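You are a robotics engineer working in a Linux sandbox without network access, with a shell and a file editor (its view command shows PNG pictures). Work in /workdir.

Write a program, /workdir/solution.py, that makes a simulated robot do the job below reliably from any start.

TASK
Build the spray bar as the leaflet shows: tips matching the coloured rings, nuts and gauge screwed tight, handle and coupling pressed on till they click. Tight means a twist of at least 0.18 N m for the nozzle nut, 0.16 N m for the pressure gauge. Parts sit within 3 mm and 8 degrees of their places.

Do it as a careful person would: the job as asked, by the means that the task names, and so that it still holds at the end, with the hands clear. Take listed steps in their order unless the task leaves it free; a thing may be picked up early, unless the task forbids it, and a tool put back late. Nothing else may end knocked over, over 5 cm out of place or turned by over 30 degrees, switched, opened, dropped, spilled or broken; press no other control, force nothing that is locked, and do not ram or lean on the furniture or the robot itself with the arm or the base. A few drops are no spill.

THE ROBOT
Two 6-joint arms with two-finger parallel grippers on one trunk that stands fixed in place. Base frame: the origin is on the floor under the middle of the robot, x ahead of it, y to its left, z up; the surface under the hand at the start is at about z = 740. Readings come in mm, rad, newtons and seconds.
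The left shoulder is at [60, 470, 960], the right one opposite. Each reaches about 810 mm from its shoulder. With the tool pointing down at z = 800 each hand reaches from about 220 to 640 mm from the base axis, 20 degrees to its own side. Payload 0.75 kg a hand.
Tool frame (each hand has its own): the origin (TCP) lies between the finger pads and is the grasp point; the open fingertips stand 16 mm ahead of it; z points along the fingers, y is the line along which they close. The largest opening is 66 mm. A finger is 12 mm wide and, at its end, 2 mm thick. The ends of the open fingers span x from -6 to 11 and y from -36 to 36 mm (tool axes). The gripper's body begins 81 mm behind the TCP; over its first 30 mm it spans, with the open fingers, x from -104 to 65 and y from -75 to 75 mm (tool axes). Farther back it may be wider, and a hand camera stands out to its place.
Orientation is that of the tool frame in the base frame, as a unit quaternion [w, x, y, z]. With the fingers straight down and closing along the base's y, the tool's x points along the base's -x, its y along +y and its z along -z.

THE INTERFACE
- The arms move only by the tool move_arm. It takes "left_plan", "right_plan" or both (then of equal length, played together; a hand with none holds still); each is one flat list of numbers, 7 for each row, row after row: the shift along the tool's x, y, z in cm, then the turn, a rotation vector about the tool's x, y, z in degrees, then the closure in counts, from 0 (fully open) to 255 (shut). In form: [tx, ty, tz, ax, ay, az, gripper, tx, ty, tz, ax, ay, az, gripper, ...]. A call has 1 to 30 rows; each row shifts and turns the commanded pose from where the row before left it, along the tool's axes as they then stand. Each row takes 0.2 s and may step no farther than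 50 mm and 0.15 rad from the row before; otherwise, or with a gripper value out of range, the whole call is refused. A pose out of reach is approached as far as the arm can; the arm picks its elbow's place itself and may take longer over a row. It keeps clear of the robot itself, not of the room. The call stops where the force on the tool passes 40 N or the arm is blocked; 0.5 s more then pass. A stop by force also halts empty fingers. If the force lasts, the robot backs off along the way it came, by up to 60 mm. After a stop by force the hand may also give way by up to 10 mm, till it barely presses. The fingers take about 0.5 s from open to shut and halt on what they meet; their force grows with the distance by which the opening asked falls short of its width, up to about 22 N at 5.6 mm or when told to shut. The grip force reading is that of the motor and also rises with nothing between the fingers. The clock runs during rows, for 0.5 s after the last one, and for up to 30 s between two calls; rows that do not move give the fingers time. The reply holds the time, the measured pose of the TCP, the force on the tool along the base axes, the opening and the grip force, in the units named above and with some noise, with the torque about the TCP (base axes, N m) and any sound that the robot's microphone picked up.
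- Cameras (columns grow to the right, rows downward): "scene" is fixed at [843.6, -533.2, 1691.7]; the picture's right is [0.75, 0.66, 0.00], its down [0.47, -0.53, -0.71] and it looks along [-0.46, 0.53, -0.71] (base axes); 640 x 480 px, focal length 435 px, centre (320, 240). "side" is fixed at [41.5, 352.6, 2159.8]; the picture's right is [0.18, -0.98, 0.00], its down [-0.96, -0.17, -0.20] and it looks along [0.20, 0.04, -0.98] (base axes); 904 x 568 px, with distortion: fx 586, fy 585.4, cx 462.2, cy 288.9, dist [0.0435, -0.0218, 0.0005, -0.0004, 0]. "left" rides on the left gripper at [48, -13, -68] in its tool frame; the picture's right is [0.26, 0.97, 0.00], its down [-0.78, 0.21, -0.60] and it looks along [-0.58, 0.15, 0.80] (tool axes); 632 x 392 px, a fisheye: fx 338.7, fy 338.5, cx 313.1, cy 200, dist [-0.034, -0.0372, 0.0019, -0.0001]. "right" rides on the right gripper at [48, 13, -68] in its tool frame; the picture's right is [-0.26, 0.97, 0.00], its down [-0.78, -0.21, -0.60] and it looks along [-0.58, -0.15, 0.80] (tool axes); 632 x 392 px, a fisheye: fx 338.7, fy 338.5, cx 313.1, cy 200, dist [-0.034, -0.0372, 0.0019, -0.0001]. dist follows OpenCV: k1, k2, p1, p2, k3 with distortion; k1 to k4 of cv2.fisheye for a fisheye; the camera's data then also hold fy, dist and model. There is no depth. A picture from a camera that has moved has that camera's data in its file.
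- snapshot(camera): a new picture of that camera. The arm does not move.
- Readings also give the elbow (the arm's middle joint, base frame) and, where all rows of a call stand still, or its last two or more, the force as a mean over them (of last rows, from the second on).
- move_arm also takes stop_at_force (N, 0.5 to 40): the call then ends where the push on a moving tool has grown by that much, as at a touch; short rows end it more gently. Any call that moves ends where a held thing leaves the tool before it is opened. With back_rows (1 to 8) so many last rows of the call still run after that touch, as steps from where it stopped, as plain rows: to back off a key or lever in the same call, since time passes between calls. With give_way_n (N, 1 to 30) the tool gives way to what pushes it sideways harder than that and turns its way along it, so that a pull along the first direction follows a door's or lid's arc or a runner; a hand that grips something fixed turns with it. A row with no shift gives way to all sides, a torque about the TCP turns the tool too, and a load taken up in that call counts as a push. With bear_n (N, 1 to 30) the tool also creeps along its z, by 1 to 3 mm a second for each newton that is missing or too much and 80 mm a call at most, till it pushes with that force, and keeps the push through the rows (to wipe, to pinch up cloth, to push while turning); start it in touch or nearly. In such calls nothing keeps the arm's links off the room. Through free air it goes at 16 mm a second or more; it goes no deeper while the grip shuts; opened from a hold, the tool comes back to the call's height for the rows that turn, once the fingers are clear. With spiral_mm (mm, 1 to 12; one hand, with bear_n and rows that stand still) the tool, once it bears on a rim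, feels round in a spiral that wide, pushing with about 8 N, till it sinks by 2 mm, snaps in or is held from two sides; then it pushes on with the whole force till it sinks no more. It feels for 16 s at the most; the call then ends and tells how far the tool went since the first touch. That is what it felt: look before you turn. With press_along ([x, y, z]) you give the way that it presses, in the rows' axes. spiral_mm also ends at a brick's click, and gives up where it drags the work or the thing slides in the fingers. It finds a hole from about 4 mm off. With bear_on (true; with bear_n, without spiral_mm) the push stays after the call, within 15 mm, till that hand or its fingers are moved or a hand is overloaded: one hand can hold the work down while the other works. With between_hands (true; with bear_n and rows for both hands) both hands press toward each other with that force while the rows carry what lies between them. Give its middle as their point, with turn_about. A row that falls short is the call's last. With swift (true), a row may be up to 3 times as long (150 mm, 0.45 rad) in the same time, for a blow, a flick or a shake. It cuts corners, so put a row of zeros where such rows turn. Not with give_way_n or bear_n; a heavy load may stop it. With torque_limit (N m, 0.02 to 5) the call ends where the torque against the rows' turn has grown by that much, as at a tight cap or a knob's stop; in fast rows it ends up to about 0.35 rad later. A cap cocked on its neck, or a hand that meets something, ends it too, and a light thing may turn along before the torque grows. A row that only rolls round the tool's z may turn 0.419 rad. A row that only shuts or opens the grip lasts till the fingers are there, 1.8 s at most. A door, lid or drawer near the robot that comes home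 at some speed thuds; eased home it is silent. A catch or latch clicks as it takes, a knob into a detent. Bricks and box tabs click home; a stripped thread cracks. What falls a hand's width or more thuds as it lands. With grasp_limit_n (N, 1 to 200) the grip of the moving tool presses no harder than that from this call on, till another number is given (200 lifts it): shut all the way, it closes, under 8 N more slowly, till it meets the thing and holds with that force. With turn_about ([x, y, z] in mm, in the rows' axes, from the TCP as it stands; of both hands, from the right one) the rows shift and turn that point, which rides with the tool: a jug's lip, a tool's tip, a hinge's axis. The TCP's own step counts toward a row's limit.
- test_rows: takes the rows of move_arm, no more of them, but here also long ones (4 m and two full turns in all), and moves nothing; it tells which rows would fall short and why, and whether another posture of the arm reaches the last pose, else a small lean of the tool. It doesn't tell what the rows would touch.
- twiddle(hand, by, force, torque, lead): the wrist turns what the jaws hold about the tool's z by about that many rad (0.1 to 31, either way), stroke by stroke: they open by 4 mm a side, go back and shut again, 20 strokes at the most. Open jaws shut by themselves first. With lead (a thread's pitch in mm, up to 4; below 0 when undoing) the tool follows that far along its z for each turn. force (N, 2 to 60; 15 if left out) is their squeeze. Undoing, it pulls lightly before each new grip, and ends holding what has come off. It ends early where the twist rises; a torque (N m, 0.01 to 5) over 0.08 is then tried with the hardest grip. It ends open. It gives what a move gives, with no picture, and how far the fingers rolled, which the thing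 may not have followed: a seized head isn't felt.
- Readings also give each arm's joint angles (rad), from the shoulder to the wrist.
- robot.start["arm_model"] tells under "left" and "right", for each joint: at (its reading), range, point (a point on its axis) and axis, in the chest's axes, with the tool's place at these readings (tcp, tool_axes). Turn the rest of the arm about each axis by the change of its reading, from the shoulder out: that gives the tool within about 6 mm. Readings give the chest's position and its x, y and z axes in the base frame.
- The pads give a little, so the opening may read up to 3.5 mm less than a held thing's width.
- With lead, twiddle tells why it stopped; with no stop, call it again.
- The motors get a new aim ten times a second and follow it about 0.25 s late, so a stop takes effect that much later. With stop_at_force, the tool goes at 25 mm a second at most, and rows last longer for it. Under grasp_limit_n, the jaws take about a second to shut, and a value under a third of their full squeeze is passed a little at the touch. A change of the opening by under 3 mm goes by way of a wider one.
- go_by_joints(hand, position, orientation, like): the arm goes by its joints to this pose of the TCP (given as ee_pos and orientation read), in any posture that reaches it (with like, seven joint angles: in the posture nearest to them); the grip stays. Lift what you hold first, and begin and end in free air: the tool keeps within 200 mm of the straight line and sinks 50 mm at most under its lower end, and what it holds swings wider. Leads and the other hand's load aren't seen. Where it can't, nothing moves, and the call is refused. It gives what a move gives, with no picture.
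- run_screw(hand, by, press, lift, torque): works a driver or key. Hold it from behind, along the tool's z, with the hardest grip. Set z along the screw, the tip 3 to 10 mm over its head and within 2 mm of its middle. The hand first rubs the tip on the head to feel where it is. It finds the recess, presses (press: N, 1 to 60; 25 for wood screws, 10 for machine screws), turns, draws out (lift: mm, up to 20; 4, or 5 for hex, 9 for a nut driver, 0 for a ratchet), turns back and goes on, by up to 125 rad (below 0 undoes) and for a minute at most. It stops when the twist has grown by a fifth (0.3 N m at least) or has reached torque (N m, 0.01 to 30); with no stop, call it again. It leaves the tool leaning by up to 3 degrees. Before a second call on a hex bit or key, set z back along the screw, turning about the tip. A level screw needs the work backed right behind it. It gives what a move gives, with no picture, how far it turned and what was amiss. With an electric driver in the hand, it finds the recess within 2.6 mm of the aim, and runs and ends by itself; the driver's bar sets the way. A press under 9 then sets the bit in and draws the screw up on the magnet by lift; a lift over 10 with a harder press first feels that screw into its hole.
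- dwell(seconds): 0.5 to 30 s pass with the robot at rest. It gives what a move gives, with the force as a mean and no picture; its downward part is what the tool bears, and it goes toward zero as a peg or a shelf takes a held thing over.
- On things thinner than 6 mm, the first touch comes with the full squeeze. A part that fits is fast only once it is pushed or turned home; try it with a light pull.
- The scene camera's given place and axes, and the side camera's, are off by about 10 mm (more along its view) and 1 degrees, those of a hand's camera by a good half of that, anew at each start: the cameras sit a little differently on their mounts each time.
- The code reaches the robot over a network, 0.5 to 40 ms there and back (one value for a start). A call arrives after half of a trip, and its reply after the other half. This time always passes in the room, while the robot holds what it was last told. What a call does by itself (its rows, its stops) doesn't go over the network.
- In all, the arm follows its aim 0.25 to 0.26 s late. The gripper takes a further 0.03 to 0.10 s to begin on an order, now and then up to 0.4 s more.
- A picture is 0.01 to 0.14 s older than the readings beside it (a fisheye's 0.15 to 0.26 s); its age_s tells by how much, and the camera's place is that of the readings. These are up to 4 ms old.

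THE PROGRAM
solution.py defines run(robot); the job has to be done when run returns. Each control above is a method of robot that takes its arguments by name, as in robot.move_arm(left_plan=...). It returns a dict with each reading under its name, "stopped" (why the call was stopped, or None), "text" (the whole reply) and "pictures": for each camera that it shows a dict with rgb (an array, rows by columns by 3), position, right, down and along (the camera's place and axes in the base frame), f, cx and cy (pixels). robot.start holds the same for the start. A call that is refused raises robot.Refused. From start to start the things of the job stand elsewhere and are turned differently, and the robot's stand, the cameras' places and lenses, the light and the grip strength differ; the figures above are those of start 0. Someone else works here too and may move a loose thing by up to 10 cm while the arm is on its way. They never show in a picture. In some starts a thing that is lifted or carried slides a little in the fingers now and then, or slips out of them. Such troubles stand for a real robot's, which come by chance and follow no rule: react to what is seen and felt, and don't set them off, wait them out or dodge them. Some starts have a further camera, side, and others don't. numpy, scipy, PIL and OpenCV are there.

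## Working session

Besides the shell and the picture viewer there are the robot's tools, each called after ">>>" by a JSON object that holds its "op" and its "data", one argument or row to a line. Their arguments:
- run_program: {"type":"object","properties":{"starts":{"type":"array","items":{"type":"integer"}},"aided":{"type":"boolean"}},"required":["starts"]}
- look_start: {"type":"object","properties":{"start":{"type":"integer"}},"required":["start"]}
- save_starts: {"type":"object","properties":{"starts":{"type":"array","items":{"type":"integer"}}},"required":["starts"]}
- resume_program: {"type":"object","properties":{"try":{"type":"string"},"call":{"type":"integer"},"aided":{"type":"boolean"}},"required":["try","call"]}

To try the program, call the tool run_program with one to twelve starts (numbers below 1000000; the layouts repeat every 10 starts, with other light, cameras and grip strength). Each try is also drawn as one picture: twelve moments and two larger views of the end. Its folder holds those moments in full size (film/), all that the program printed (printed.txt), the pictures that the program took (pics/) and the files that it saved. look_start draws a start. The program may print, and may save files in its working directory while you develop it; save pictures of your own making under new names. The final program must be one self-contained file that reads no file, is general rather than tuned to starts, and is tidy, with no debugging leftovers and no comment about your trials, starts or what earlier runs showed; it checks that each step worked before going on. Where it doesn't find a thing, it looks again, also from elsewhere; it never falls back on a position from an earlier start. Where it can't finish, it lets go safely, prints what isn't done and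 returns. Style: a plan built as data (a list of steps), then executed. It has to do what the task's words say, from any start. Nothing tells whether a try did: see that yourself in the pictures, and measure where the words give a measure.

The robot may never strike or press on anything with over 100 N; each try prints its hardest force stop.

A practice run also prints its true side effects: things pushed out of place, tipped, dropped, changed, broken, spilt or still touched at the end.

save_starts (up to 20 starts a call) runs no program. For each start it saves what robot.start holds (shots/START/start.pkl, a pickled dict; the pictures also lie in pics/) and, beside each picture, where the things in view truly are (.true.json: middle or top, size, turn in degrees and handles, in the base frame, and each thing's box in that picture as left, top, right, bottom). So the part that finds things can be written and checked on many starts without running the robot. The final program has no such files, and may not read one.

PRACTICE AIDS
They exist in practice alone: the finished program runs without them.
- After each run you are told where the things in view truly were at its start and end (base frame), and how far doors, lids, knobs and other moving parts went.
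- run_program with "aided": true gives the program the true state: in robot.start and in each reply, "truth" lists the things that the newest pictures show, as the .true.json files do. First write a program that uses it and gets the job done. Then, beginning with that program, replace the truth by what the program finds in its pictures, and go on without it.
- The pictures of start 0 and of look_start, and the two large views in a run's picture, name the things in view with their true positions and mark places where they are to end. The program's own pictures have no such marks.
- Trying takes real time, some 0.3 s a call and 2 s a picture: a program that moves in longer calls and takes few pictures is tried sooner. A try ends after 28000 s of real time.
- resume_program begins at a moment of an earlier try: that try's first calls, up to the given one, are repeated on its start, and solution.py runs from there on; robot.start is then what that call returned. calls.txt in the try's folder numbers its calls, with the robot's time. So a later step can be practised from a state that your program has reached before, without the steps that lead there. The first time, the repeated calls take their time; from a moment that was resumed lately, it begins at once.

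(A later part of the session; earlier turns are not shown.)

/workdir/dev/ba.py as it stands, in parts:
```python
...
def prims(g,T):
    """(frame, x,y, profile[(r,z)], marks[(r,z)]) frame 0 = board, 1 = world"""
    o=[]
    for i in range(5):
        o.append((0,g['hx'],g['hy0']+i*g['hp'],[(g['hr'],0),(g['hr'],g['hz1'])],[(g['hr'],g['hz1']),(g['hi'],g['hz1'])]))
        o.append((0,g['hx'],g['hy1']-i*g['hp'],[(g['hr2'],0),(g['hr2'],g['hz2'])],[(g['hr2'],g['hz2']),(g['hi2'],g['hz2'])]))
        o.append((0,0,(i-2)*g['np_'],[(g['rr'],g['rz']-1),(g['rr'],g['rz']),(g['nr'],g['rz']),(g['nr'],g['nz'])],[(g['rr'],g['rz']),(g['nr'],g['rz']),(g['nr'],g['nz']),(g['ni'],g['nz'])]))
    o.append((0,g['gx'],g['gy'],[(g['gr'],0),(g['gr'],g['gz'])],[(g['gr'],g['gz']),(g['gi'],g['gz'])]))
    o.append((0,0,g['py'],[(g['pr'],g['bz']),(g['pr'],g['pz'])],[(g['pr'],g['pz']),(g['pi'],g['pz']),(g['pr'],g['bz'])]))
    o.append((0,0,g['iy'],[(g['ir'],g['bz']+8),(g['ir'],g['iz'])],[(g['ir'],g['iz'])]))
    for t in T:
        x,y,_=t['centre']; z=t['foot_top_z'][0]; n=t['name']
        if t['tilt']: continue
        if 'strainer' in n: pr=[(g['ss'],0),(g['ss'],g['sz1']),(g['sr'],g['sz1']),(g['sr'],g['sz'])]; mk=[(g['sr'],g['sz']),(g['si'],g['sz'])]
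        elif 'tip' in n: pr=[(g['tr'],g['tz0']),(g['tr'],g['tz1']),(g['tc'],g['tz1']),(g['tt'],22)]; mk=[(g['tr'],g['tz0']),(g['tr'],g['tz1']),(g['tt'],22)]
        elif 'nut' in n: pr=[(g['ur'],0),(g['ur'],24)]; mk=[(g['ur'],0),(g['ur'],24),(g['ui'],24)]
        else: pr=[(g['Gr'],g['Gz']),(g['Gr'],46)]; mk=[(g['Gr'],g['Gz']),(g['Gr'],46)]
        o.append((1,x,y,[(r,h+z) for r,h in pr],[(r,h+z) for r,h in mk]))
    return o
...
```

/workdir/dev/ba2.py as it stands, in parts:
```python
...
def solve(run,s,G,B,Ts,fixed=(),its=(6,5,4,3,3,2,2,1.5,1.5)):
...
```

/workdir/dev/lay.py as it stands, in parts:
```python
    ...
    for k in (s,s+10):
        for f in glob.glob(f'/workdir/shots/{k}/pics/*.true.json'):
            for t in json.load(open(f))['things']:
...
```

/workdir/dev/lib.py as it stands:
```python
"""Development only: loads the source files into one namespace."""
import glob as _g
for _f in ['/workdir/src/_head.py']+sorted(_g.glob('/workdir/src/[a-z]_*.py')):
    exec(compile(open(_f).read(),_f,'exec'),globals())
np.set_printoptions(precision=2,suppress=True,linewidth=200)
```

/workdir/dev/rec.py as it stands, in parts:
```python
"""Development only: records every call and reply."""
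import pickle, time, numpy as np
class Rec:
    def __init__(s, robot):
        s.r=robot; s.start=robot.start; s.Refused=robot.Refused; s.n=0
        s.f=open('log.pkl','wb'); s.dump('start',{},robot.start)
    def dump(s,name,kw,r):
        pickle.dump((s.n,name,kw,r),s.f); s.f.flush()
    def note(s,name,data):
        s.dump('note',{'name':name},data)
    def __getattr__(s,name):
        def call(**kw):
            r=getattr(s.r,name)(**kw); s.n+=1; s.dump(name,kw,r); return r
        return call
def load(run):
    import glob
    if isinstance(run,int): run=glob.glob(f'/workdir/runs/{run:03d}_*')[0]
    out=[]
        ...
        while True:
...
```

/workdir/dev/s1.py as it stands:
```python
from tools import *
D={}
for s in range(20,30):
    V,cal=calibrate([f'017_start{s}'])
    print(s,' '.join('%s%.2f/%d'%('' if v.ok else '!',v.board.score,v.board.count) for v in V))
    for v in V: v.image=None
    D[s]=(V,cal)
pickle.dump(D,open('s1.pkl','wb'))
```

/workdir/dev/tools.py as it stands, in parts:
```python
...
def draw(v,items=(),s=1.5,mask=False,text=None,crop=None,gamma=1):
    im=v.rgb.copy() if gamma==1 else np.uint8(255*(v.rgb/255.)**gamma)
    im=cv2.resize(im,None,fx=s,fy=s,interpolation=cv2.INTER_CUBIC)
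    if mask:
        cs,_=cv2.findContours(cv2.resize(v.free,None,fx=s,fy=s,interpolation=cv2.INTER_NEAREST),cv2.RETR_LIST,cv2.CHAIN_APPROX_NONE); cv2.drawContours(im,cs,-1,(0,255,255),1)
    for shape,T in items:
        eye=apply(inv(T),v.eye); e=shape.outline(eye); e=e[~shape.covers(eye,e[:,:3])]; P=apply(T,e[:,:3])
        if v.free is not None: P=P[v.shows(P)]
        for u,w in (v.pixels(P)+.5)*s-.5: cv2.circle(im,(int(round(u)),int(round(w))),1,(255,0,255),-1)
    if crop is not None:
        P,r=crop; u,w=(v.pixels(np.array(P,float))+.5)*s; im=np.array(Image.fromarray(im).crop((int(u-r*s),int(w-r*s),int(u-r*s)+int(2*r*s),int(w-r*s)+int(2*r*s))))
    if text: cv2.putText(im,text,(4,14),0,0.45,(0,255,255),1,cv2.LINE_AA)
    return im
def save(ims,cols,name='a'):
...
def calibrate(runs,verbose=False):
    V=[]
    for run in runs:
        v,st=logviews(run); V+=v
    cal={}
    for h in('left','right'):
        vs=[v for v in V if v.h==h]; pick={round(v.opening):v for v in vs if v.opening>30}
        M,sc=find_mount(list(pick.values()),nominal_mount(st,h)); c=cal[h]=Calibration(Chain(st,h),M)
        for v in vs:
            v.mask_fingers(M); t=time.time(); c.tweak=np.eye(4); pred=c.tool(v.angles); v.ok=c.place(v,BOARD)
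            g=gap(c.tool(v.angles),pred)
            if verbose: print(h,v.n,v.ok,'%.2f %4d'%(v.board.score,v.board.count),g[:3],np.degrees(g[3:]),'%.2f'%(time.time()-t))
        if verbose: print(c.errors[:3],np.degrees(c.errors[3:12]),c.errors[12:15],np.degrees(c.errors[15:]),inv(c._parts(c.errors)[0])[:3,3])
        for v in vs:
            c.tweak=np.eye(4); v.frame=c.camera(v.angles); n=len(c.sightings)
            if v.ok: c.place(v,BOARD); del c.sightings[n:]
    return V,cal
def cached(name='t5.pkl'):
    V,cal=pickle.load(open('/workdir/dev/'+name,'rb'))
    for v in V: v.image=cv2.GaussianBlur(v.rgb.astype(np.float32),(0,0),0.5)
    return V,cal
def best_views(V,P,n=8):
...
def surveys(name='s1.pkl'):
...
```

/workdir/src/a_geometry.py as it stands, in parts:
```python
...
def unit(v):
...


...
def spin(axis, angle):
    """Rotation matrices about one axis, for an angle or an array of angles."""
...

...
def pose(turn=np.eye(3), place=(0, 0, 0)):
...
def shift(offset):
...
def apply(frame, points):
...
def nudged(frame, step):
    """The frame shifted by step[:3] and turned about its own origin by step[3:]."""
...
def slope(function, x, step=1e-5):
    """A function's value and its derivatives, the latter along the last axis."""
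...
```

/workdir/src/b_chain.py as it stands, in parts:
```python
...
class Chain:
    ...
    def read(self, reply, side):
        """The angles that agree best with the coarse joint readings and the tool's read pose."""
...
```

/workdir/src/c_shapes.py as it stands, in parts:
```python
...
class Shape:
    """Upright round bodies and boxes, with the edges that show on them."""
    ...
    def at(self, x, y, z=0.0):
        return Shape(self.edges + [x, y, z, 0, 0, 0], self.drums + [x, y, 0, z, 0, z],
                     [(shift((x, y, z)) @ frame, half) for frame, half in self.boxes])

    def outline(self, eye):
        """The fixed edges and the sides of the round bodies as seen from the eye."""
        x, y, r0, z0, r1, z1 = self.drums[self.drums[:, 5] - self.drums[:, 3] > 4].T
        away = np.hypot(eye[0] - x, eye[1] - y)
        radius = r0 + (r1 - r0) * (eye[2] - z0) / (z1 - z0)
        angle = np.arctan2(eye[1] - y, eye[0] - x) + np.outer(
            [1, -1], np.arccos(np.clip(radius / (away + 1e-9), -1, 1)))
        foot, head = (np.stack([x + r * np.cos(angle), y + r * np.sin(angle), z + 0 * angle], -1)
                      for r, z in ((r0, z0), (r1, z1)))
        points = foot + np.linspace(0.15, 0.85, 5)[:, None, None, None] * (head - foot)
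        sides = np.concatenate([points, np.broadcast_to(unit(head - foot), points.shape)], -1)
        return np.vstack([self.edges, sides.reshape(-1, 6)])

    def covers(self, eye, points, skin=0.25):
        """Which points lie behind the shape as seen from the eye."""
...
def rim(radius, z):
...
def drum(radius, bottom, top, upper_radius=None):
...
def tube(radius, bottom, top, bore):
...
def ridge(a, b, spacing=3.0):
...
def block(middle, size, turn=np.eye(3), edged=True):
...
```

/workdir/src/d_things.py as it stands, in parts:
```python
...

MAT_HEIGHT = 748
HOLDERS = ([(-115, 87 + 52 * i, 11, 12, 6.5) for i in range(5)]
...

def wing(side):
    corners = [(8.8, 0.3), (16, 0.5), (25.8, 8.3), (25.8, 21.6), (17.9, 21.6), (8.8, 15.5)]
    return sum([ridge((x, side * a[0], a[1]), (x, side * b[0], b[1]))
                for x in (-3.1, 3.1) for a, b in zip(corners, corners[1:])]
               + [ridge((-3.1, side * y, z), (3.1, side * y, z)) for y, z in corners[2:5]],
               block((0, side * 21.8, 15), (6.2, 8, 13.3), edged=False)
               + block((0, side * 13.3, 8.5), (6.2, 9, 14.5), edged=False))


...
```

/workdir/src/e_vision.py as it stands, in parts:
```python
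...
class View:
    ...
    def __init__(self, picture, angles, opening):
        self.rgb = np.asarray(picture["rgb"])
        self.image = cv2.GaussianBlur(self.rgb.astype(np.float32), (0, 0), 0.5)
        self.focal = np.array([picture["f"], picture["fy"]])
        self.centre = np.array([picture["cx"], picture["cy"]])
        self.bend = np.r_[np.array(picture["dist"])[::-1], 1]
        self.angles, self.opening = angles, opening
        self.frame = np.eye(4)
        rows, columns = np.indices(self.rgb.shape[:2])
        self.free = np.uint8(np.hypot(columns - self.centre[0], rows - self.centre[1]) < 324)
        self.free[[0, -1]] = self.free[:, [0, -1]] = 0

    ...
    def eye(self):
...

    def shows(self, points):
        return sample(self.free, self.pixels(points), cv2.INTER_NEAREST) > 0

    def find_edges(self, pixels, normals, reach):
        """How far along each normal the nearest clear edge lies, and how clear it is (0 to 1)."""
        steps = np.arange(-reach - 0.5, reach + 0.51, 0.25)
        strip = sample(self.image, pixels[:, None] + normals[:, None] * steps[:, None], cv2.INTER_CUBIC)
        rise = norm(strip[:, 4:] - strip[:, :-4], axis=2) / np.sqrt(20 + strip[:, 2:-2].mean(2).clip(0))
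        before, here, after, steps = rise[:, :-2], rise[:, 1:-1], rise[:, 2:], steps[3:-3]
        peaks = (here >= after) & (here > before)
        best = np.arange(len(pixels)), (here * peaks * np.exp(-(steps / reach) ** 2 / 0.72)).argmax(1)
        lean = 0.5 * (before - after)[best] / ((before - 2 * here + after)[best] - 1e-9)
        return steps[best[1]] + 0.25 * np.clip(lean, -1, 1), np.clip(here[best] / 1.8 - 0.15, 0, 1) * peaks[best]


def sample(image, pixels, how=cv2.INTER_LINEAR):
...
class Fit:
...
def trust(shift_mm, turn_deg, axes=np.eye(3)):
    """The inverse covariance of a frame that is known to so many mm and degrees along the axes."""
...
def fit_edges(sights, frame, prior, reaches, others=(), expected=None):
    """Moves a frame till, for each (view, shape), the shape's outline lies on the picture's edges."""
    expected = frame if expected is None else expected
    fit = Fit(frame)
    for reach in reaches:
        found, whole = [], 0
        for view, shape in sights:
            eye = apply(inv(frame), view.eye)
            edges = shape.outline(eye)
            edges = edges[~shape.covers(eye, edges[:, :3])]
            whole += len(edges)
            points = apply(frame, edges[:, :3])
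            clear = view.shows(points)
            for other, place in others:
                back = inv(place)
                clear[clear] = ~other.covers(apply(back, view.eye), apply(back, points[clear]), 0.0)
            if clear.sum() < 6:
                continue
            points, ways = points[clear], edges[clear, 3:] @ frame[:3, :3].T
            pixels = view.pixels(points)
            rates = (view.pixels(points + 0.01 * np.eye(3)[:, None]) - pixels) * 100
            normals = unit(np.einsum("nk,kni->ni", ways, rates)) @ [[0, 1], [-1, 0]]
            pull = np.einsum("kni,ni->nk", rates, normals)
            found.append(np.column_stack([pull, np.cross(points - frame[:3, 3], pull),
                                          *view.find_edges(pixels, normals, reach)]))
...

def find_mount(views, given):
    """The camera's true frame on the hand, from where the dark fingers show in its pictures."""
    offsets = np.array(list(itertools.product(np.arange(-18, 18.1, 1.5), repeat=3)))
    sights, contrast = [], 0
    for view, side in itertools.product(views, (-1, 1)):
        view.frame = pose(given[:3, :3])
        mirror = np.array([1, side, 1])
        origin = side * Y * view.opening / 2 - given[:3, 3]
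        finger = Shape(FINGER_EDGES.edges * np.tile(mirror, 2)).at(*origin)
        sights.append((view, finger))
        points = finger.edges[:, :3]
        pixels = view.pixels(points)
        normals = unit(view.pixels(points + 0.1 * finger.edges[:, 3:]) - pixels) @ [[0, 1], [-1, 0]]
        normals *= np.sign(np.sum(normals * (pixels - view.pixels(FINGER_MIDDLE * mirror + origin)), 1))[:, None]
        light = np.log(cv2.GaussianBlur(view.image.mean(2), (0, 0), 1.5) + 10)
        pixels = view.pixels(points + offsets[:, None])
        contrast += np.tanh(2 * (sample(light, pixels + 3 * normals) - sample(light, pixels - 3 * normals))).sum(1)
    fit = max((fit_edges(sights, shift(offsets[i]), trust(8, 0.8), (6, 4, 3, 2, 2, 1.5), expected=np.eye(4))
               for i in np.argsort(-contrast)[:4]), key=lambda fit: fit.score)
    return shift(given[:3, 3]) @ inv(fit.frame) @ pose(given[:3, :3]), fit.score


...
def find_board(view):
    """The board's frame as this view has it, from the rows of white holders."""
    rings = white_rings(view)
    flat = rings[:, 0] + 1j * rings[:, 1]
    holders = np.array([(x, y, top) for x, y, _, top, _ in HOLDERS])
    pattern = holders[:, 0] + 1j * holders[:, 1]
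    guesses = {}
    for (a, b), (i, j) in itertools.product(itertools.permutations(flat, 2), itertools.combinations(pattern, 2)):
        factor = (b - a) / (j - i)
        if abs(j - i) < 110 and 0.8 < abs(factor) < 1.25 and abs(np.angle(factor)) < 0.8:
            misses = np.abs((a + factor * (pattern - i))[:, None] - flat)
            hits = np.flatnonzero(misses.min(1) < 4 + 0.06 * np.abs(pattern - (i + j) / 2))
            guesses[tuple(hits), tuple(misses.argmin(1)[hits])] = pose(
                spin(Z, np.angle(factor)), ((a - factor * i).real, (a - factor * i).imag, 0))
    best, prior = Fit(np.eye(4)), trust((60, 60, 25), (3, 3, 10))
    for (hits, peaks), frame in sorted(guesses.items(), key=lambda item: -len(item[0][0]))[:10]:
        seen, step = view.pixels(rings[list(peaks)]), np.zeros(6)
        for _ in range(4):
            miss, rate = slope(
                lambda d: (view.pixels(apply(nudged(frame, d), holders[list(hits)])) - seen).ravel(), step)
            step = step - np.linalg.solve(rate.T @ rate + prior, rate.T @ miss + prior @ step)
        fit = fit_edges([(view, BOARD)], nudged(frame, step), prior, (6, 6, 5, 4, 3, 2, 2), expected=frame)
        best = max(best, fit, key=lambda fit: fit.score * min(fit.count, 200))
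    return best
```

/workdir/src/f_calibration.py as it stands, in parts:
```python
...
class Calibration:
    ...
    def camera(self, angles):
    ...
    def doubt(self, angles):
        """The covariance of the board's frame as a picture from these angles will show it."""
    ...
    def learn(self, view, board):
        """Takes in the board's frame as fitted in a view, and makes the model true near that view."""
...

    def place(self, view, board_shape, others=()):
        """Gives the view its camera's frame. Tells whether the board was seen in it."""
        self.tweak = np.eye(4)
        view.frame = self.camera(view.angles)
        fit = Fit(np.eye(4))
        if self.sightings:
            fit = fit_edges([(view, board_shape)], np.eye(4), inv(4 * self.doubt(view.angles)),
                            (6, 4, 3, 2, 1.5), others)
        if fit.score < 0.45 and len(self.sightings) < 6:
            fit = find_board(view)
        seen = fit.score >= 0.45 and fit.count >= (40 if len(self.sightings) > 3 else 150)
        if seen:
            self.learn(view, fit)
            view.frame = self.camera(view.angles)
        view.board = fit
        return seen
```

View /workdir/v/a.png

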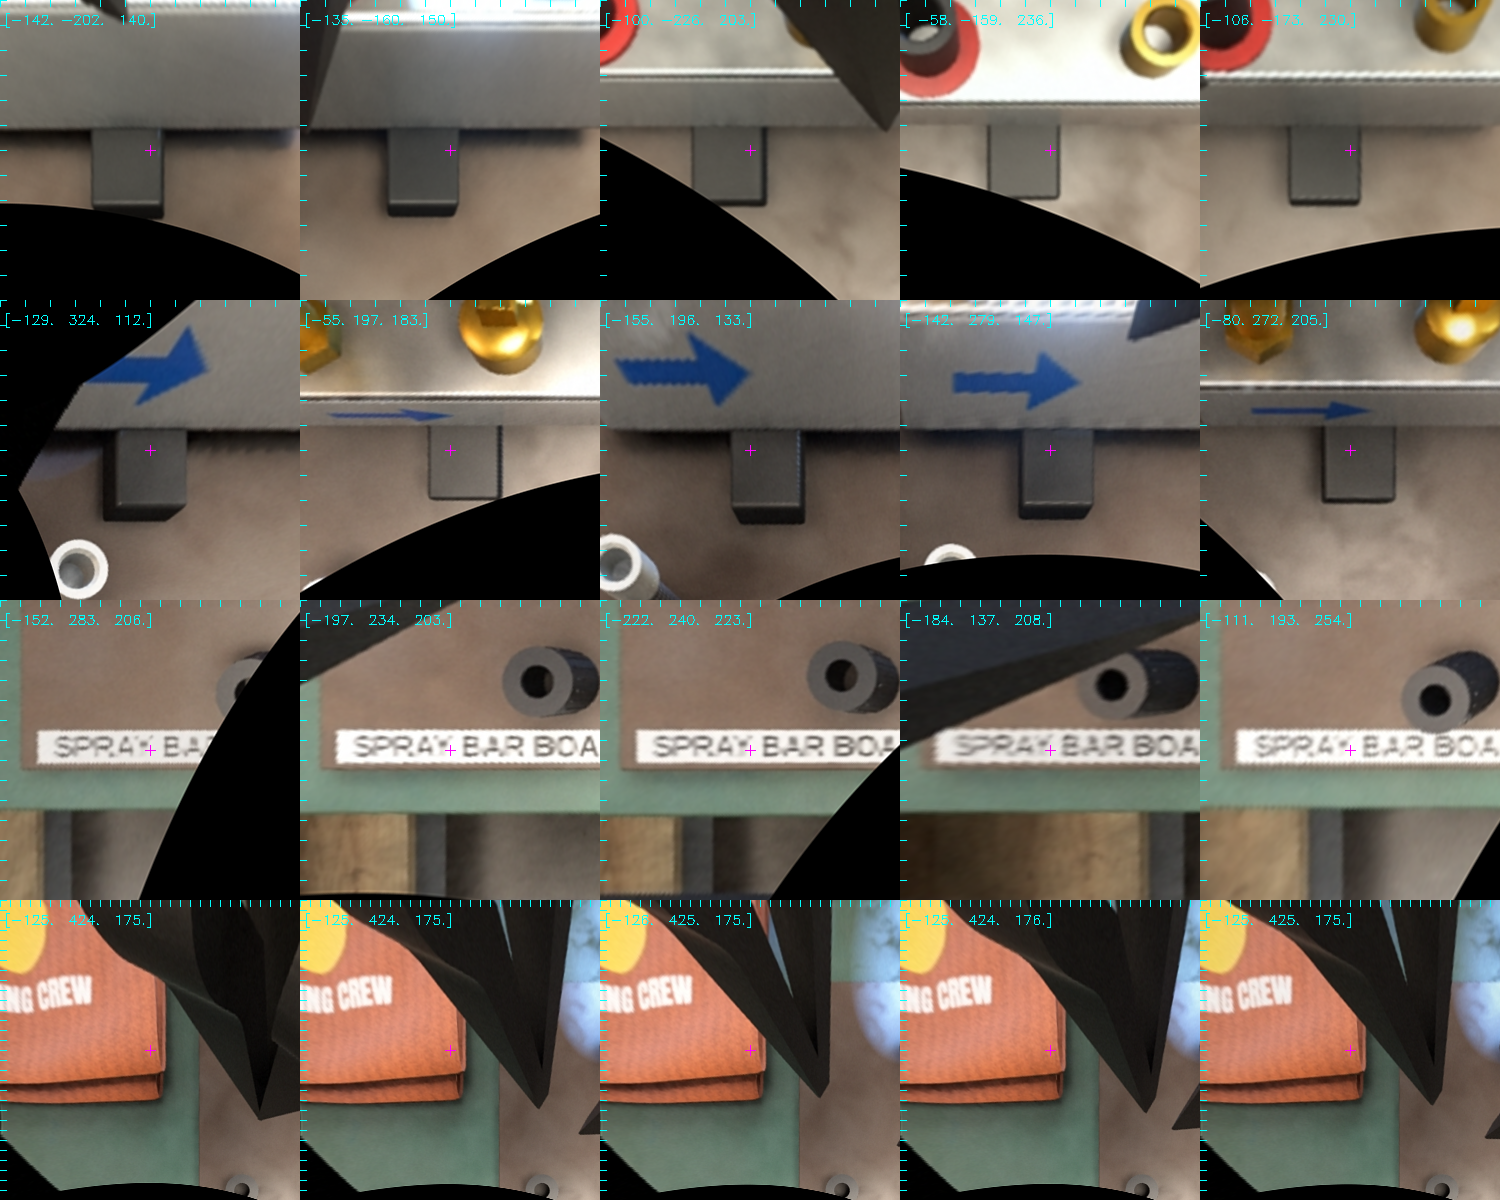

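```bash
cd /workdir; python3 - <<'E'
import re
p='src/d_things.py'; s=open(p).read()
a=s.index('MAT_HEIGHT'); b=s.index('def wing')
s=s[:a]+'''MAT_HEIGHT, TABLE = 748, -8
MAT = np.array([(-239.0, -424.8), (119.4, -424.8), (119.4, 474.2), (-239.0, 474.2)])
HOLDERS = ([(-115, 87 + 52 * i, 11, 12, 6.5) for i in range(5)]
           + [(-115, -35 - 52 * i, 10.3, 8, 5.8) for i in range(5)] + [(65, -325, 11, 14, 6.1)])
BOARD = sum([tube(radius, 0, top, bore).at(x, y) for x, y, radius, top, bore in HOLDERS]
            + [ridge((*a, 0), (*b, 0), 9) for a, b in zip(MAT, np.roll(MAT, 1, 0))], Shape())
LABEL = block((-228.5, 412, 0), (18, 112, 2), edged=False)
SHIRTS = block((150, 650, 10), (330, 300, 40), edged=False) + block((430, 650, 50), (240, 340, 120), edged=False)

NOZZLES = [-140, -70, 0, 70, 140]
BAR_TOP, RING_TOP, NOZZLE_TOP = 50, 52, 78
PORT, VALVE, INLET = -215, 213, 275
BAR = sum([(rim(17.5, RING_TOP) + rim(11, RING_TOP) + tube(11, RING_TOP, NOZZLE_TOP, 6.8)).at(0, y) for y in NOZZLES]
          + [tube(11, BAR_TOP, 66, 7).at(0, PORT),
             (drum(12, BAR_TOP, 62) + rim(12, BAR_TOP) + block((0, 0, 69), (6, 10, 10))).at(0, VALVE),
             (drum(8, 58, 74) + drum(8, 74, 81, 6.3) + rim(6.3, 81)).at(0, INLET),
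             block((0, INLET, 54), (20, 20, 8), edged=False)]
          + [block((0, y, 7), (100, 28, 14), edged=False) for y in (-176, 236)],
          block((0, 28.5, 32), (39, 547, 36), edged=False))


'''+s[b:]
open(p,'w').write(s)

p='src/c_shapes.py'; s=open(p).read()
s=s.replace('''    def outline(self, eye):
        """The fixed edges and the sides of the round bodies as seen from the eye."""''','''    def turned(self, frame):
        """The shape after a shift and a turn about the vertical."""
        drums = self.drums + frame[2, 3] * np.array([0, 0, 0, 1, 0, 1])
        drums[:, :2] = self.drums[:, :2] @ frame[:2, :2].T + frame[:2, 3]
        return Shape(np.hstack([apply(frame, self.edges[:, :3]), self.edges[:, 3:] @ frame[:3, :3].T]), drums,
                     [(frame @ box, half) for box, half in self.boxes])

    def outline(self, eye):
        """The fixed edges and the sides of the round bodies that show from the eye."""''')
s=s.replace('''        return Shape(self.edges + [x, y, z, 0, 0, 0], self.drums + [x, y, 0, z, 0, z],
                     [(shift((x, y, z)) @ frame, half) for frame, half in self.boxes])
''','''        return self.turned(shift((x, y, z)))
''')
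s=s.replace('''        return np.vstack([self.edges, sides.reshape(-1, 6)])
''','''        edges = np.vstack([self.edges, sides.reshape(-1, 6)])
        return edges[~self.covers(eye, edges[:, :3])]
''')
open(p,'w').write(s)

p='src/e_vision.py'; s=open(p).read()
s=s.replace('''        self.focal = np.array([picture["f"]''','''        self.soft = np.sqrt(cv2.GaussianBlur(self.image, (0, 0), 1.8) + 20)
        self.focal = np.array([picture["f"]''')
s=s.replace('''    def shows(self, points):
        return sample(self.free, self.pixels(points), cv2.INTER_NEAREST) > 0
''','''    def shows(self, points, others=(), skin=0.0):
        """Which points are in the picture and behind none of the others, each a shape with its frame."""
        clear = sample(self.free, self.pixels(points), cv2.INTER_NEAREST) > 0
        for shape, frame in others:
            back = inv(frame)
            clear[clear] = ~shape.covers(apply(back, self.eye), apply(back, points[clear]), skin)
        return clear
''')
s=s.replace('''            eye = apply(inv(frame), view.eye)
            edges = shape.outline(eye)
            edges = edges[~shape.covers(eye, edges[:, :3])]
            whole += len(edges)
            points = apply(frame, edges[:, :3])
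            clear = view.shows(points)
            for other, place in others:
                back = inv(place)
                clear[clear] = ~other.covers(apply(back, view.eye), apply(back, points[clear]), 0.0)
''','''            edges = shape.outline(apply(inv(frame), view.eye))
            whole += len(edges)
            points = apply(frame, edges[:, :3])
            clear = view.shows(points, others)
''')
s=s.replace('''def find_mount(''','''DRAWS = np.vstack([np.zeros(6), np.random.default_rng(0).normal(size=(4000, 6))])


def scan(view, shape, frame, prior, count, others=()):
    """Draws frames from the prior. Returns them with how well their outlines lie on edges, the best first."""
    edges = shape.outline(apply(inv(frame), view.eye))
    edges = edges[view.shows(apply(frame, edges[:, :3]), others)]
    if len(edges) < 6:
        return frame[None], np.zeros(1)
    edges = edges[::1 + len(edges) // 120]
    spread = np.linalg.cholesky(inv(prior)).T

    def rated(frames):
        pixels, onward = (view.pixels(apply(frames, edges[:, :3] + step * edges[:, 3:])) for step in (0, 0.1))
        normals = unit(onward - pixels) @ [[0, 2], [-2, 0]]
        rise = norm(sample(view.soft, pixels + normals) - sample(view.soft, pixels - normals), axis=2)
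        scores = np.mean(np.tanh(rise / 1.5) * sample(view.free, pixels, cv2.INTER_NEAREST), 1)
        order = np.argsort(-scores)
        return frames[order], scores[order]

    frames = rated(nudged(frame, DRAWS[:count] @ spread))[0][:6]
    near = [rated(nudged(best, DRAWS[:count // 10] @ spread * 0.25)) for best in frames]
    near.sort(key=lambda pair: -pair[1][0])
    return np.array([pair[0][0] for pair in near]), np.array([pair[1][0] for pair in near])


def locate(view, shape, frame, prior, others=(), count=400, enough=0.6):
    """Fits a shape near the frame; where that fits badly, from the likeliest other starts too."""
    reaches = (6, 4, 3, 2, 1.5)
    best = fit_edges([(view, shape)], frame, prior, reaches, others)
    if best.score < enough and best.count:
        for start in scan(view, shape, frame, prior, count, others)[0][:4]:
            fit = fit_edges([(view, shape)], start, prior, reaches[1:], others, frame)
            best = max(best, fit, key=lambda fit: fit.score * min(fit.count, 0.8 * best.count))
    return best


def find_mount(''')
s=s.replace("fit = fit_edges([(view, BOARD)], nudged(frame, step)","fit = fit_edges([(view, BOARD + BAR)], nudged(frame, step)")
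open(p,'w').write(s)

p='src/f_calibration.py'; s=open(p).read()
a=s.index('    def place(')
s=s[:a]+'''    def place(self, view, landmarks, others=()):
        """Gives the view its camera's frame. Tells whether the landmarks were seen in it."""
        self.tweak = np.eye(4)
        view.frame = self.camera(view.angles)
        if self.sightings:
            fit = locate(view, landmarks, np.eye(4), inv(2 * self.doubt(view.angles)), others, 2000, 0.5)
        else:
            fit = find_board(view)
        seen = fit.score >= 0.42 and fit.count >= (30 if len(self.sightings) > 2 else 150)
        if seen:
            self.learn(view, fit)
            view.frame = self.camera(view.angles)
        view.board = fit
        return seen
'''
open(p,'w').write(s)
p='dev/tools.py'; s=open(p).read()
s=s.replace("c.place(v,BOARD)","c.place(v,BOARD+BAR)").replace("v.image=cv2.GaussianBlur(v.rgb.astype(np.float32),(0,0),0.5)","thaw(v)")
s+='''def thaw(v):
    v.image=cv2.GaussianBlur(v.rgb.astype(np.float32),(0,0),0.5); v.soft=np.sqrt(cv2.GaussianBlur(v.image,(0,0),1.8)+20)
'''
open(p,'w').write(s)
E
cd dev; sed -i 's/for v in V: v.image=None/for v in V: v.image=v.soft=None/' s1.py; time python3 s1.py
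```

```text
20 0.69/463 0.60/721 0.58/227 0.62/38 0.52/71 0.77/93 0.77/248 0.75/709 0.70/795 0.69/313 0.73/97 0.74/113 0.78/219 0.83/341
21 0.56/655 !0.23/872 !0.32/613 !0.25/58 !0.22/107 !0.28/190 !0.31/301 0.60/591 0.62/923 0.64/684 0.61/109 0.64/129 0.68/257 0.68/323
22 0.62/515 0.53/803 0.49/527 0.62/45 0.51/63 0.68/146 0.65/257 0.66/650 0.68/802 0.70/701 0.62/112 0.72/159 0.72/196 0.74/341
23 0.61/655 0.47/876 0.48/362 0.52/45 0.44/74 0.64/174 0.63/301 0.73/676 0.68/824 0.64/485 0.71/99 0.70/123 0.69/152 0.80/342
24 0.59/611 0.52/823 0.57/654 0.46/62 0.49/120 0.59/143 0.61/285 0.62/553 0.61/846 0.59/637 0.59/92 !0.41/65 0.71/85 0.70/319
25 0.74/520 0.58/887 0.62/409 0.61/37 0.64/69 0.77/311 0.74/289 0.61/843 0.54/693 0.58/328 0.61/100 0.67/205 0.62/376 0.68/496
26 0.65/609 0.53/775 0.53/450 0.60/48 0.48/75 0.68/206 0.69/287 0.67/597 0.65/816 0.59/304 0.63/95 0.64/107 0.64/150 0.78/326
27 0.55/475 0.48/760 0.46/356 0.49/46 0.48/67 0.61/102 0.58/290 0.63/775 0.58/709 0.49/347 0.62/95 0.64/144 0.68/304 0.73/342
28 0.74/563 0.61/725 0.57/256 0.56/39 0.49/80 0.80/216 0.80/248 0.58/783 0.52/701 !0.41/272 !0.59/82 !0.55/144 0.61/309 0.64/338
29 0.69/631 0.55/777 0.56/388 0.58/39 0.52/127 0.76/343 0.70/414 0.69/758 0.61/767 0.56/378 0.54/97 0.63/123 0.64/171 0.76/336
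real	0m33.975s
user	0m32.807s
sys	0m1.425s
```

```bash
cd /workdir/dev; sed -i 's/e=shape.outline(eye); e=e\[~shape.covers(eye,e\[:,:3\])\]; P=apply/e=shape.outline(eye); P=apply/' tools.py; cat > a.py <<'E'
from tools import *
D=surveys(); V=D[21][0]; W=D[28][0]; print(D[21][1]['left'].errors)
save([draw(v,[(BOARD+BAR,np.eye(4))],s=1.4,text='%s %d'%(v.h,v.n)) for v in V[:2]+W[8:10]],2)
E
python3 a.py
```

```text
[ 3.63 -6.89  5.8  -0.   -0.    0.    0.    0.01 -0.   -0.    0.03 -0.    0.   -0.   -0.01 -0.    0.   -0.    0.   -0.   -0.  ]
```

View /workdir/v/a.png

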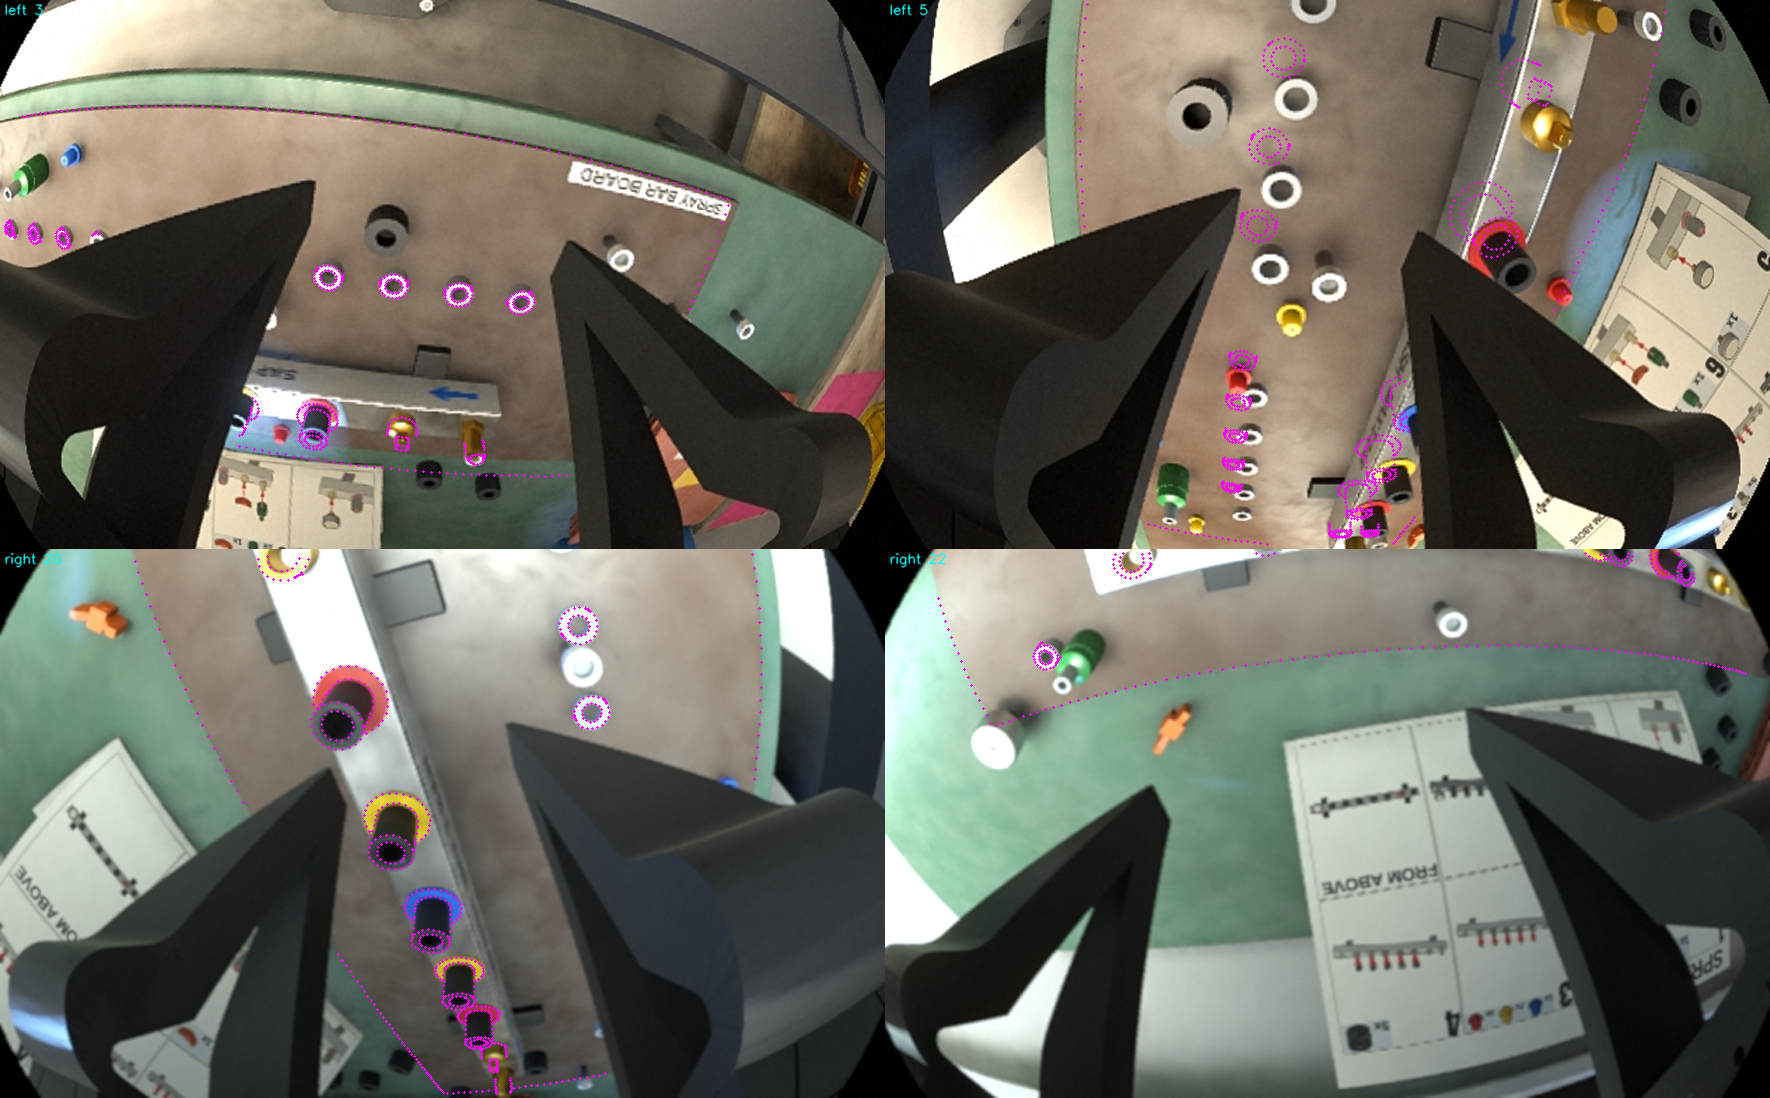

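```bash
cd /workdir; python3 - <<'E'
p='src/e_vision.py'; s=open(p).read()
s=s.replace('''        strip = sample(self.image, pixels[:, None] + normals[:, None] * steps[:, None], cv2.INTER_CUBIC)
''','''        across, along = pixels[:, None] + normals[:, None] * steps[:, None], normals[:, None] @ [[0, 1], [-1, 0]]
        strip = sample(self.image, np.array([across - 0.6 * along, across + 0.6 * along]), cv2.INTER_CUBIC).mean(0)
''')
s=s.replace("np.clip(here[best] / 1.8 - 0.15, 0, 1)","np.clip(here[best] - 0.3, 0, 1)")
a=s.index("    best, prior = Fit(np.eye(4)), trust((60")
s=s[:a]+'''    best, prior = Fit(np.eye(4)), trust((60, 60, 25), (3, 3, 10))
    for (hits, peaks), frame in sorted(guesses.items(), key=lambda item: -len(item[0][0]))[:6]:
        seen, step = view.pixels(rings[list(peaks)]), np.zeros(6)
        for _ in range(4):
            miss, rate = slope(
                lambda d: (view.pixels(apply(nudged(frame, d), holders[list(hits)])) - seen).ravel(), step)
            step = step - np.linalg.solve(rate.T @ rate + prior, rate.T @ miss + prior @ step)
        fit = locate(view, BOARD + BAR, nudged(frame, step), rate.T @ rate / 9 + prior, count=600, enough=1)
        best = max(best, fit, key=lambda fit: fit.score * min(fit.count, 200))
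    return best
'''
open(p,'w').write(s)
p='src/f_calibration.py'; s=open(p).read()
s=s.replace('''        if self.sightings:
            fit = locate(view, landmarks, np.eye(4), inv(2 * self.doubt(view.angles)), others, 2000, 0.5)
        else:
            fit = find_board(view)
        seen = fit.score >= 0.42 and''','''        fit, novice = Fit(np.eye(4)), len(self.sightings) < 3
        if self.sightings:
            fit = locate(view, landmarks, np.eye(4), inv(2 * self.doubt(view.angles)), others, 2000, 1 if novice else 0.5)
        if novice and fit.score < 0.5:
            fit = find_board(view)
        seen = fit.score >= 0.5 and''').replace("(30 if len(self.sightings) > 2 else 150)","(150 if novice else 30)")
open(p,'w').write(s)
E
cd dev; time python3 s1.py
```

```text
20 0.71/463 0.62/721 0.66/227 0.70/38 0.65/71 0.84/93 0.80/248 0.77/709 0.72/795 0.77/313 0.85/97 0.85/113 0.84/219 0.88/341
21 0.75/659 0.68/794 0.74/616 0.73/51 0.73/75 0.70/117 0.80/290 0.61/591 0.64/923 0.70/684 0.78/109 0.78/129 0.73/257 0.73/322
22 0.64/515 0.55/803 0.52/527 0.73/45 0.70/63 0.71/142 0.68/257 0.68/650 0.69/802 0.74/701 0.74/112 0.78/159 0.78/196 0.80/341
23 0.63/655 !0.49/876 0.53/362 !0.66/45 !0.51/75 0.70/174 0.63/301 0.74/674 0.70/824 0.70/485 0.85/99 0.84/123 0.79/152 0.85/342
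24 0.61/611 0.55/820 0.59/654 0.62/62 0.60/120 0.66/143 0.64/286 0.63/551 0.63/845 0.62/637 0.69/92 0.63/65 0.83/85 0.72/319
25 0.77/520 0.59/887 0.67/410 0.70/37 0.80/69 0.78/311 0.75/289 0.62/841 0.57/694 0.65/329 0.72/100 0.76/205 0.65/375 0.72/497
26 0.68/609 0.56/775 0.58/451 0.67/48 0.64/76 0.72/206 0.71/287 0.69/597 0.67/817 0.65/304 0.77/95 0.75/107 0.72/150 0.82/326
27 0.59/475 !0.49/762 !0.20/519 !0.58/45 !0.64/67 !0.71/102 0.60/290 0.63/775 0.61/709 0.57/346 0.74/95 0.77/143 0.72/304 0.77/342
28 0.77/563 0.63/725 0.64/257 0.62/39 0.58/80 0.82/216 0.83/248 0.59/783 0.55/701 !0.18/470 !0.73/82 !0.68/143 0.63/309 0.67/338
29 0.71/632 0.57/777 0.60/387 0.67/39 0.60/128 0.77/343 0.72/414 0.70/758 0.63/767 0.59/375 0.57/96 0.76/123 0.69/171 0.80/336
real	0m45.874s
user	0m44.676s
sys	0m1.622s
```

```bash
cd /workdir; sed -i 's/seen = fit.score >= 0.5 and/seen = fit.score >= 0.42 and/' src/f_calibration.py; cd dev; python3 s1.py | grep -c '!'; cat > s4.py <<'E'
from tools import *
import json,glob
D=surveys(); T=pickle.load(open('t3.pkl','rb'))
SH={'nozzle strainer':STRAINER_SHAPE,'nozzle nut':NUT_SHAPE,'pressure gauge':GAUGE_SHAPE}
out={}
for s in range(10):
    things={}
    for k in (s,s+10):
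        for f in glob.glob(f'/workdir/shots/{k}/pics/*.true.json'):
            for t in json.load(open(f))['things']:
                if not any(u['name']==t['name'] and norm(np.subtract(u['centre'],t['centre']))<8 for u in things.values()): things[len(things)]=t
    Fs=[T[k,h][2].frame for k in (s,s+10) for h in('left','right') if T[k,h][2].score>.45]
    p=np.mean([F[:3,3] for F in Fs],0); yaw=np.mean([np.arctan2(F[1,0],F[0,0]) for F in Fs]); B=pose(spin(Z,yaw),(p[0],p[1],748))
    V=D[s+20][0]
    for it,sg in enumerate((10,3)):
        A=[];C=[]
        for t in things.values():
            if t['tilt']: continue
            sh=SH.get(t['name'],TIP_SHAPE); P=apply(inv(B),[*t['centre'][:2],t['foot_top_z'][0]])
            for v in best_views(V,P+Z*10,2):
                f=locate(v,sh,shift(P),trust((sg,sg,.2),.5),enough=.7)
                if f.score>.5: A.append(complex(*f.frame[:2,3])); C.append(complex(*t['centre'][:2]))
        A=np.array(A);C=np.array(C); w=np.ones(len(A))
        for _ in range(5):
            a,c=np.average(A,weights=w),np.average(C,weights=w); yaw=np.angle(np.sum(w*(C-c)*np.conj(A-a))); o=c-np.exp(1j*yaw)*a; r=np.abs(C-o-np.exp(1j*yaw)*A); w=1/(1+r**2)
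        B=pose(spin(Z,yaw),(o.real,o.imag,748))
    print(s,B[:2,3],np.degrees(yaw).round(2),len(A),'resid med %.2f p90 %.2f'%(np.median(r),np.percentile(r,90)))
    out[s]=(B,[(t['name'],apply(inv(B),t['centre']),t['tilt']) for t in things.values()])
pickle.dump(out,open('truth.pkl','wb'))
E
time python3 s4.py
```

```text
2
0 [469.88 -85.01] -0.01 30 resid med 0.54 p90 1.47
1 [519.83 -85.06] 0.0 31 resid med 0.68 p90 1.50
2 [ 519.87 -134.99] 0.02 28 resid med 0.49 p90 1.73
3 [469.88 -84.99] -0.01 28 resid med 0.58 p90 1.16
4 [519.83 -34.89] 0.03 25 resid med 0.48 p90 1.20
5 [ 469.97 -135.1 ] -0.02 26 resid med 0.48 p90 1.39
6 [469.84 -84.87] 0.01 29 resid med 0.50 p90 1.30
7 [469.71 -85.13] 0.03 23 resid med 0.52 p90 2.64
8 [469.91 -85.05] -0.04 27 resid med 0.64 p90 1.52
9 [469.75 -85.04] 0.0 28 resid med 0.45 p90 0.93
real	0m13.768s
user	0m13.028s
sys	0m0.888s
```

```bash
cd /workdir/dev; cat > s5.py <<'E'
from tools import *
D=surveys(); TR=pickle.load(open('truth.pkl','rb'))
ring=lambda r,z: np.array([(r*np.cos(a),r*np.sin(a),z) for a in np.arange(8)*np.pi/4])
rows=[]
for s,(V,cal) in D.items():
    for h in('left','right'):
        vs=[v for v in V if v.h==h and v.ok]
        def col(P):
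            c=[np.median(sample(v.image,v.pixels(P)),0) for v in vs if v.shows(P,[(BAR,np.eye(4))]).all() and norm(v.eye-P[0])<480]
            return c
        hold=[c for x,y,r,t,b in HOLDERS for c in col(ring((r+b)/2,t)+[x,y,0])]
        mat=[c for x in(-220,-60,80) for y in range(-400,450,100) for c in col(ring(12,0)+[x,y,0])]
        tab=[c for x,y in((0,-470),(-150,-470),(100,-470),(-150,520),(-80,520),(170,420),(170,-380)) for c in col(ring(12,-8)+[x,y,0])]
        r={'hold':hold,'mat':mat,'tab':tab}
        for n,c,t in TR[s-20][1]:
            k=n.split()[0] if 'tip' in n else n.split()[1]; P={'nut':ring(11,0),'strainer':ring(8,16),'gauge':ring(12,22)}.get(k,ring(4,0))+c
            r.setdefault(k,[]).extend(col(P))
        print(s,h[0],*[ '%s%s'%(k,np.median(r[k],0).astype(int).tolist()) for k in('hold','mat','tab','nut','red','yellow','blue') if r.get(k)]); rows.append(r)
ims=np.zeros((20*22,9*12*12,3),np.uint8)
for i,r in enumerate(rows):
    for j,k in enumerate(('hold','mat','tab','nut','strainer','gauge','red','yellow','blue')):
        c=sorted(r.get(k,[]),key=sum)
        for m,x in enumerate(np.linspace(0,len(c)-1,min(11,len(c))).astype(int)): ims[i*22:i*22+20,(j*12+m)*12:(j*12+m+1)*12]=c[x]
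save([ims],1)
E
python3 s5.py
```

```text
20 l hold[229, 234, 236] mat[137, 124, 115] tab[88, 119, 108] nut[27, 29, 33] red[178, 41, 34] yellow[169, 135, 7]
20 r hold[232, 235, 237] mat[138, 126, 114] tab[135, 170, 149] red[183, 47, 40] yellow[190, 159, 8] blue[33, 83, 167]
21 l hold[245, 242, 233] mat[138, 118, 98] tab[90, 111, 95] nut[24, 22, 20] red[155, 27, 18] yellow[172, 131, 3] blue[38, 85, 161]
21 r hold[254, 254, 252] mat[187, 166, 133] tab[183, 228, 180] nut[41, 41, 39] red[212, 47, 35] yellow[254, 247, 169] blue[47, 118, 230]
22 l hold[238, 234, 229] mat[142, 128, 114] tab[100, 127, 113] nut[48, 46, 45] red[179, 37, 28] yellow[174, 140, 29]
22 r hold[241, 248, 252] mat[150, 137, 121] tab[146, 188, 168] nut[35, 36, 37] red[161, 31, 24] yellow[222, 198, 50] blue[90, 140, 222]
23 l hold[241, 244, 248] mat[155, 141, 133] tab[103, 133, 123] nut[49, 51, 54] red[174, 49, 47] yellow[227, 199, 67]
23 r hold[247, 248, 248] mat[160, 147, 135] tab[163, 204, 182] red[222, 51, 45] yellow[237, 220, 67] blue[93, 144, 227]
24 l hold[217, 211, 212] mat[112, 96, 85] tab[91, 113, 102] nut[56, 53, 54] red[157, 31, 25]
24 r hold[229, 222, 219] mat[156, 132, 112] tab[150, 173, 148] red[164, 30, 22] yellow[190, 150, 23] blue[69, 129, 206]
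25 l hold[219, 220, 221] mat[137, 120, 110] tab[87, 110, 101] nut[32, 34, 35] red[171, 36, 28] yellow[184, 150, 23]
25 r hold[248, 250, 250] mat[159, 142, 128] tab[146, 176, 157] nut[41, 43, 45] red[197, 47, 40] yellow[238, 216, 69] blue[70, 127, 225]
26 l hold[234, 242, 238] mat[135, 125, 112] tab[84, 116, 106] nut[30, 31, 30] yellow[149, 120, 8]
26 r hold[226, 230, 218] mat[141, 130, 102] tab[135, 169, 131] nut[32, 33, 31] red[178, 39, 23] yellow[209, 180, 37] blue[35, 87, 163]
27 l hold[216, 217, 217] mat[150, 143, 132] tab[107, 139, 124] nut[88, 89, 90] yellow[209, 203, 97]
27 r hold[229, 230, 226] mat[164, 146, 129] tab[157, 195, 164] red[213, 84, 76] yellow[231, 210, 76] blue[40, 92, 179]
28 l hold[218, 234, 241] mat[113, 110, 101] tab[77, 106, 100] nut[21, 23, 24] red[177, 50, 50] yellow[124, 103, 8] blue[34, 84, 175]
28 r hold[227, 243, 248] mat[158, 145, 130] tab[143, 186, 162] red[212, 77, 70] yellow[219, 194, 19] blue[95, 164, 247]
29 l hold[234, 241, 249] mat[115, 103, 95] tab[88, 120, 113] nut[45, 47, 54] red[201, 46, 37] yellow[210, 164, 6]
29 r hold[196, 209, 210] mat[110, 100, 86] tab[113, 139, 124] red[172, 44, 37] yellow[155, 128, 5] blue[22, 58, 122]
```

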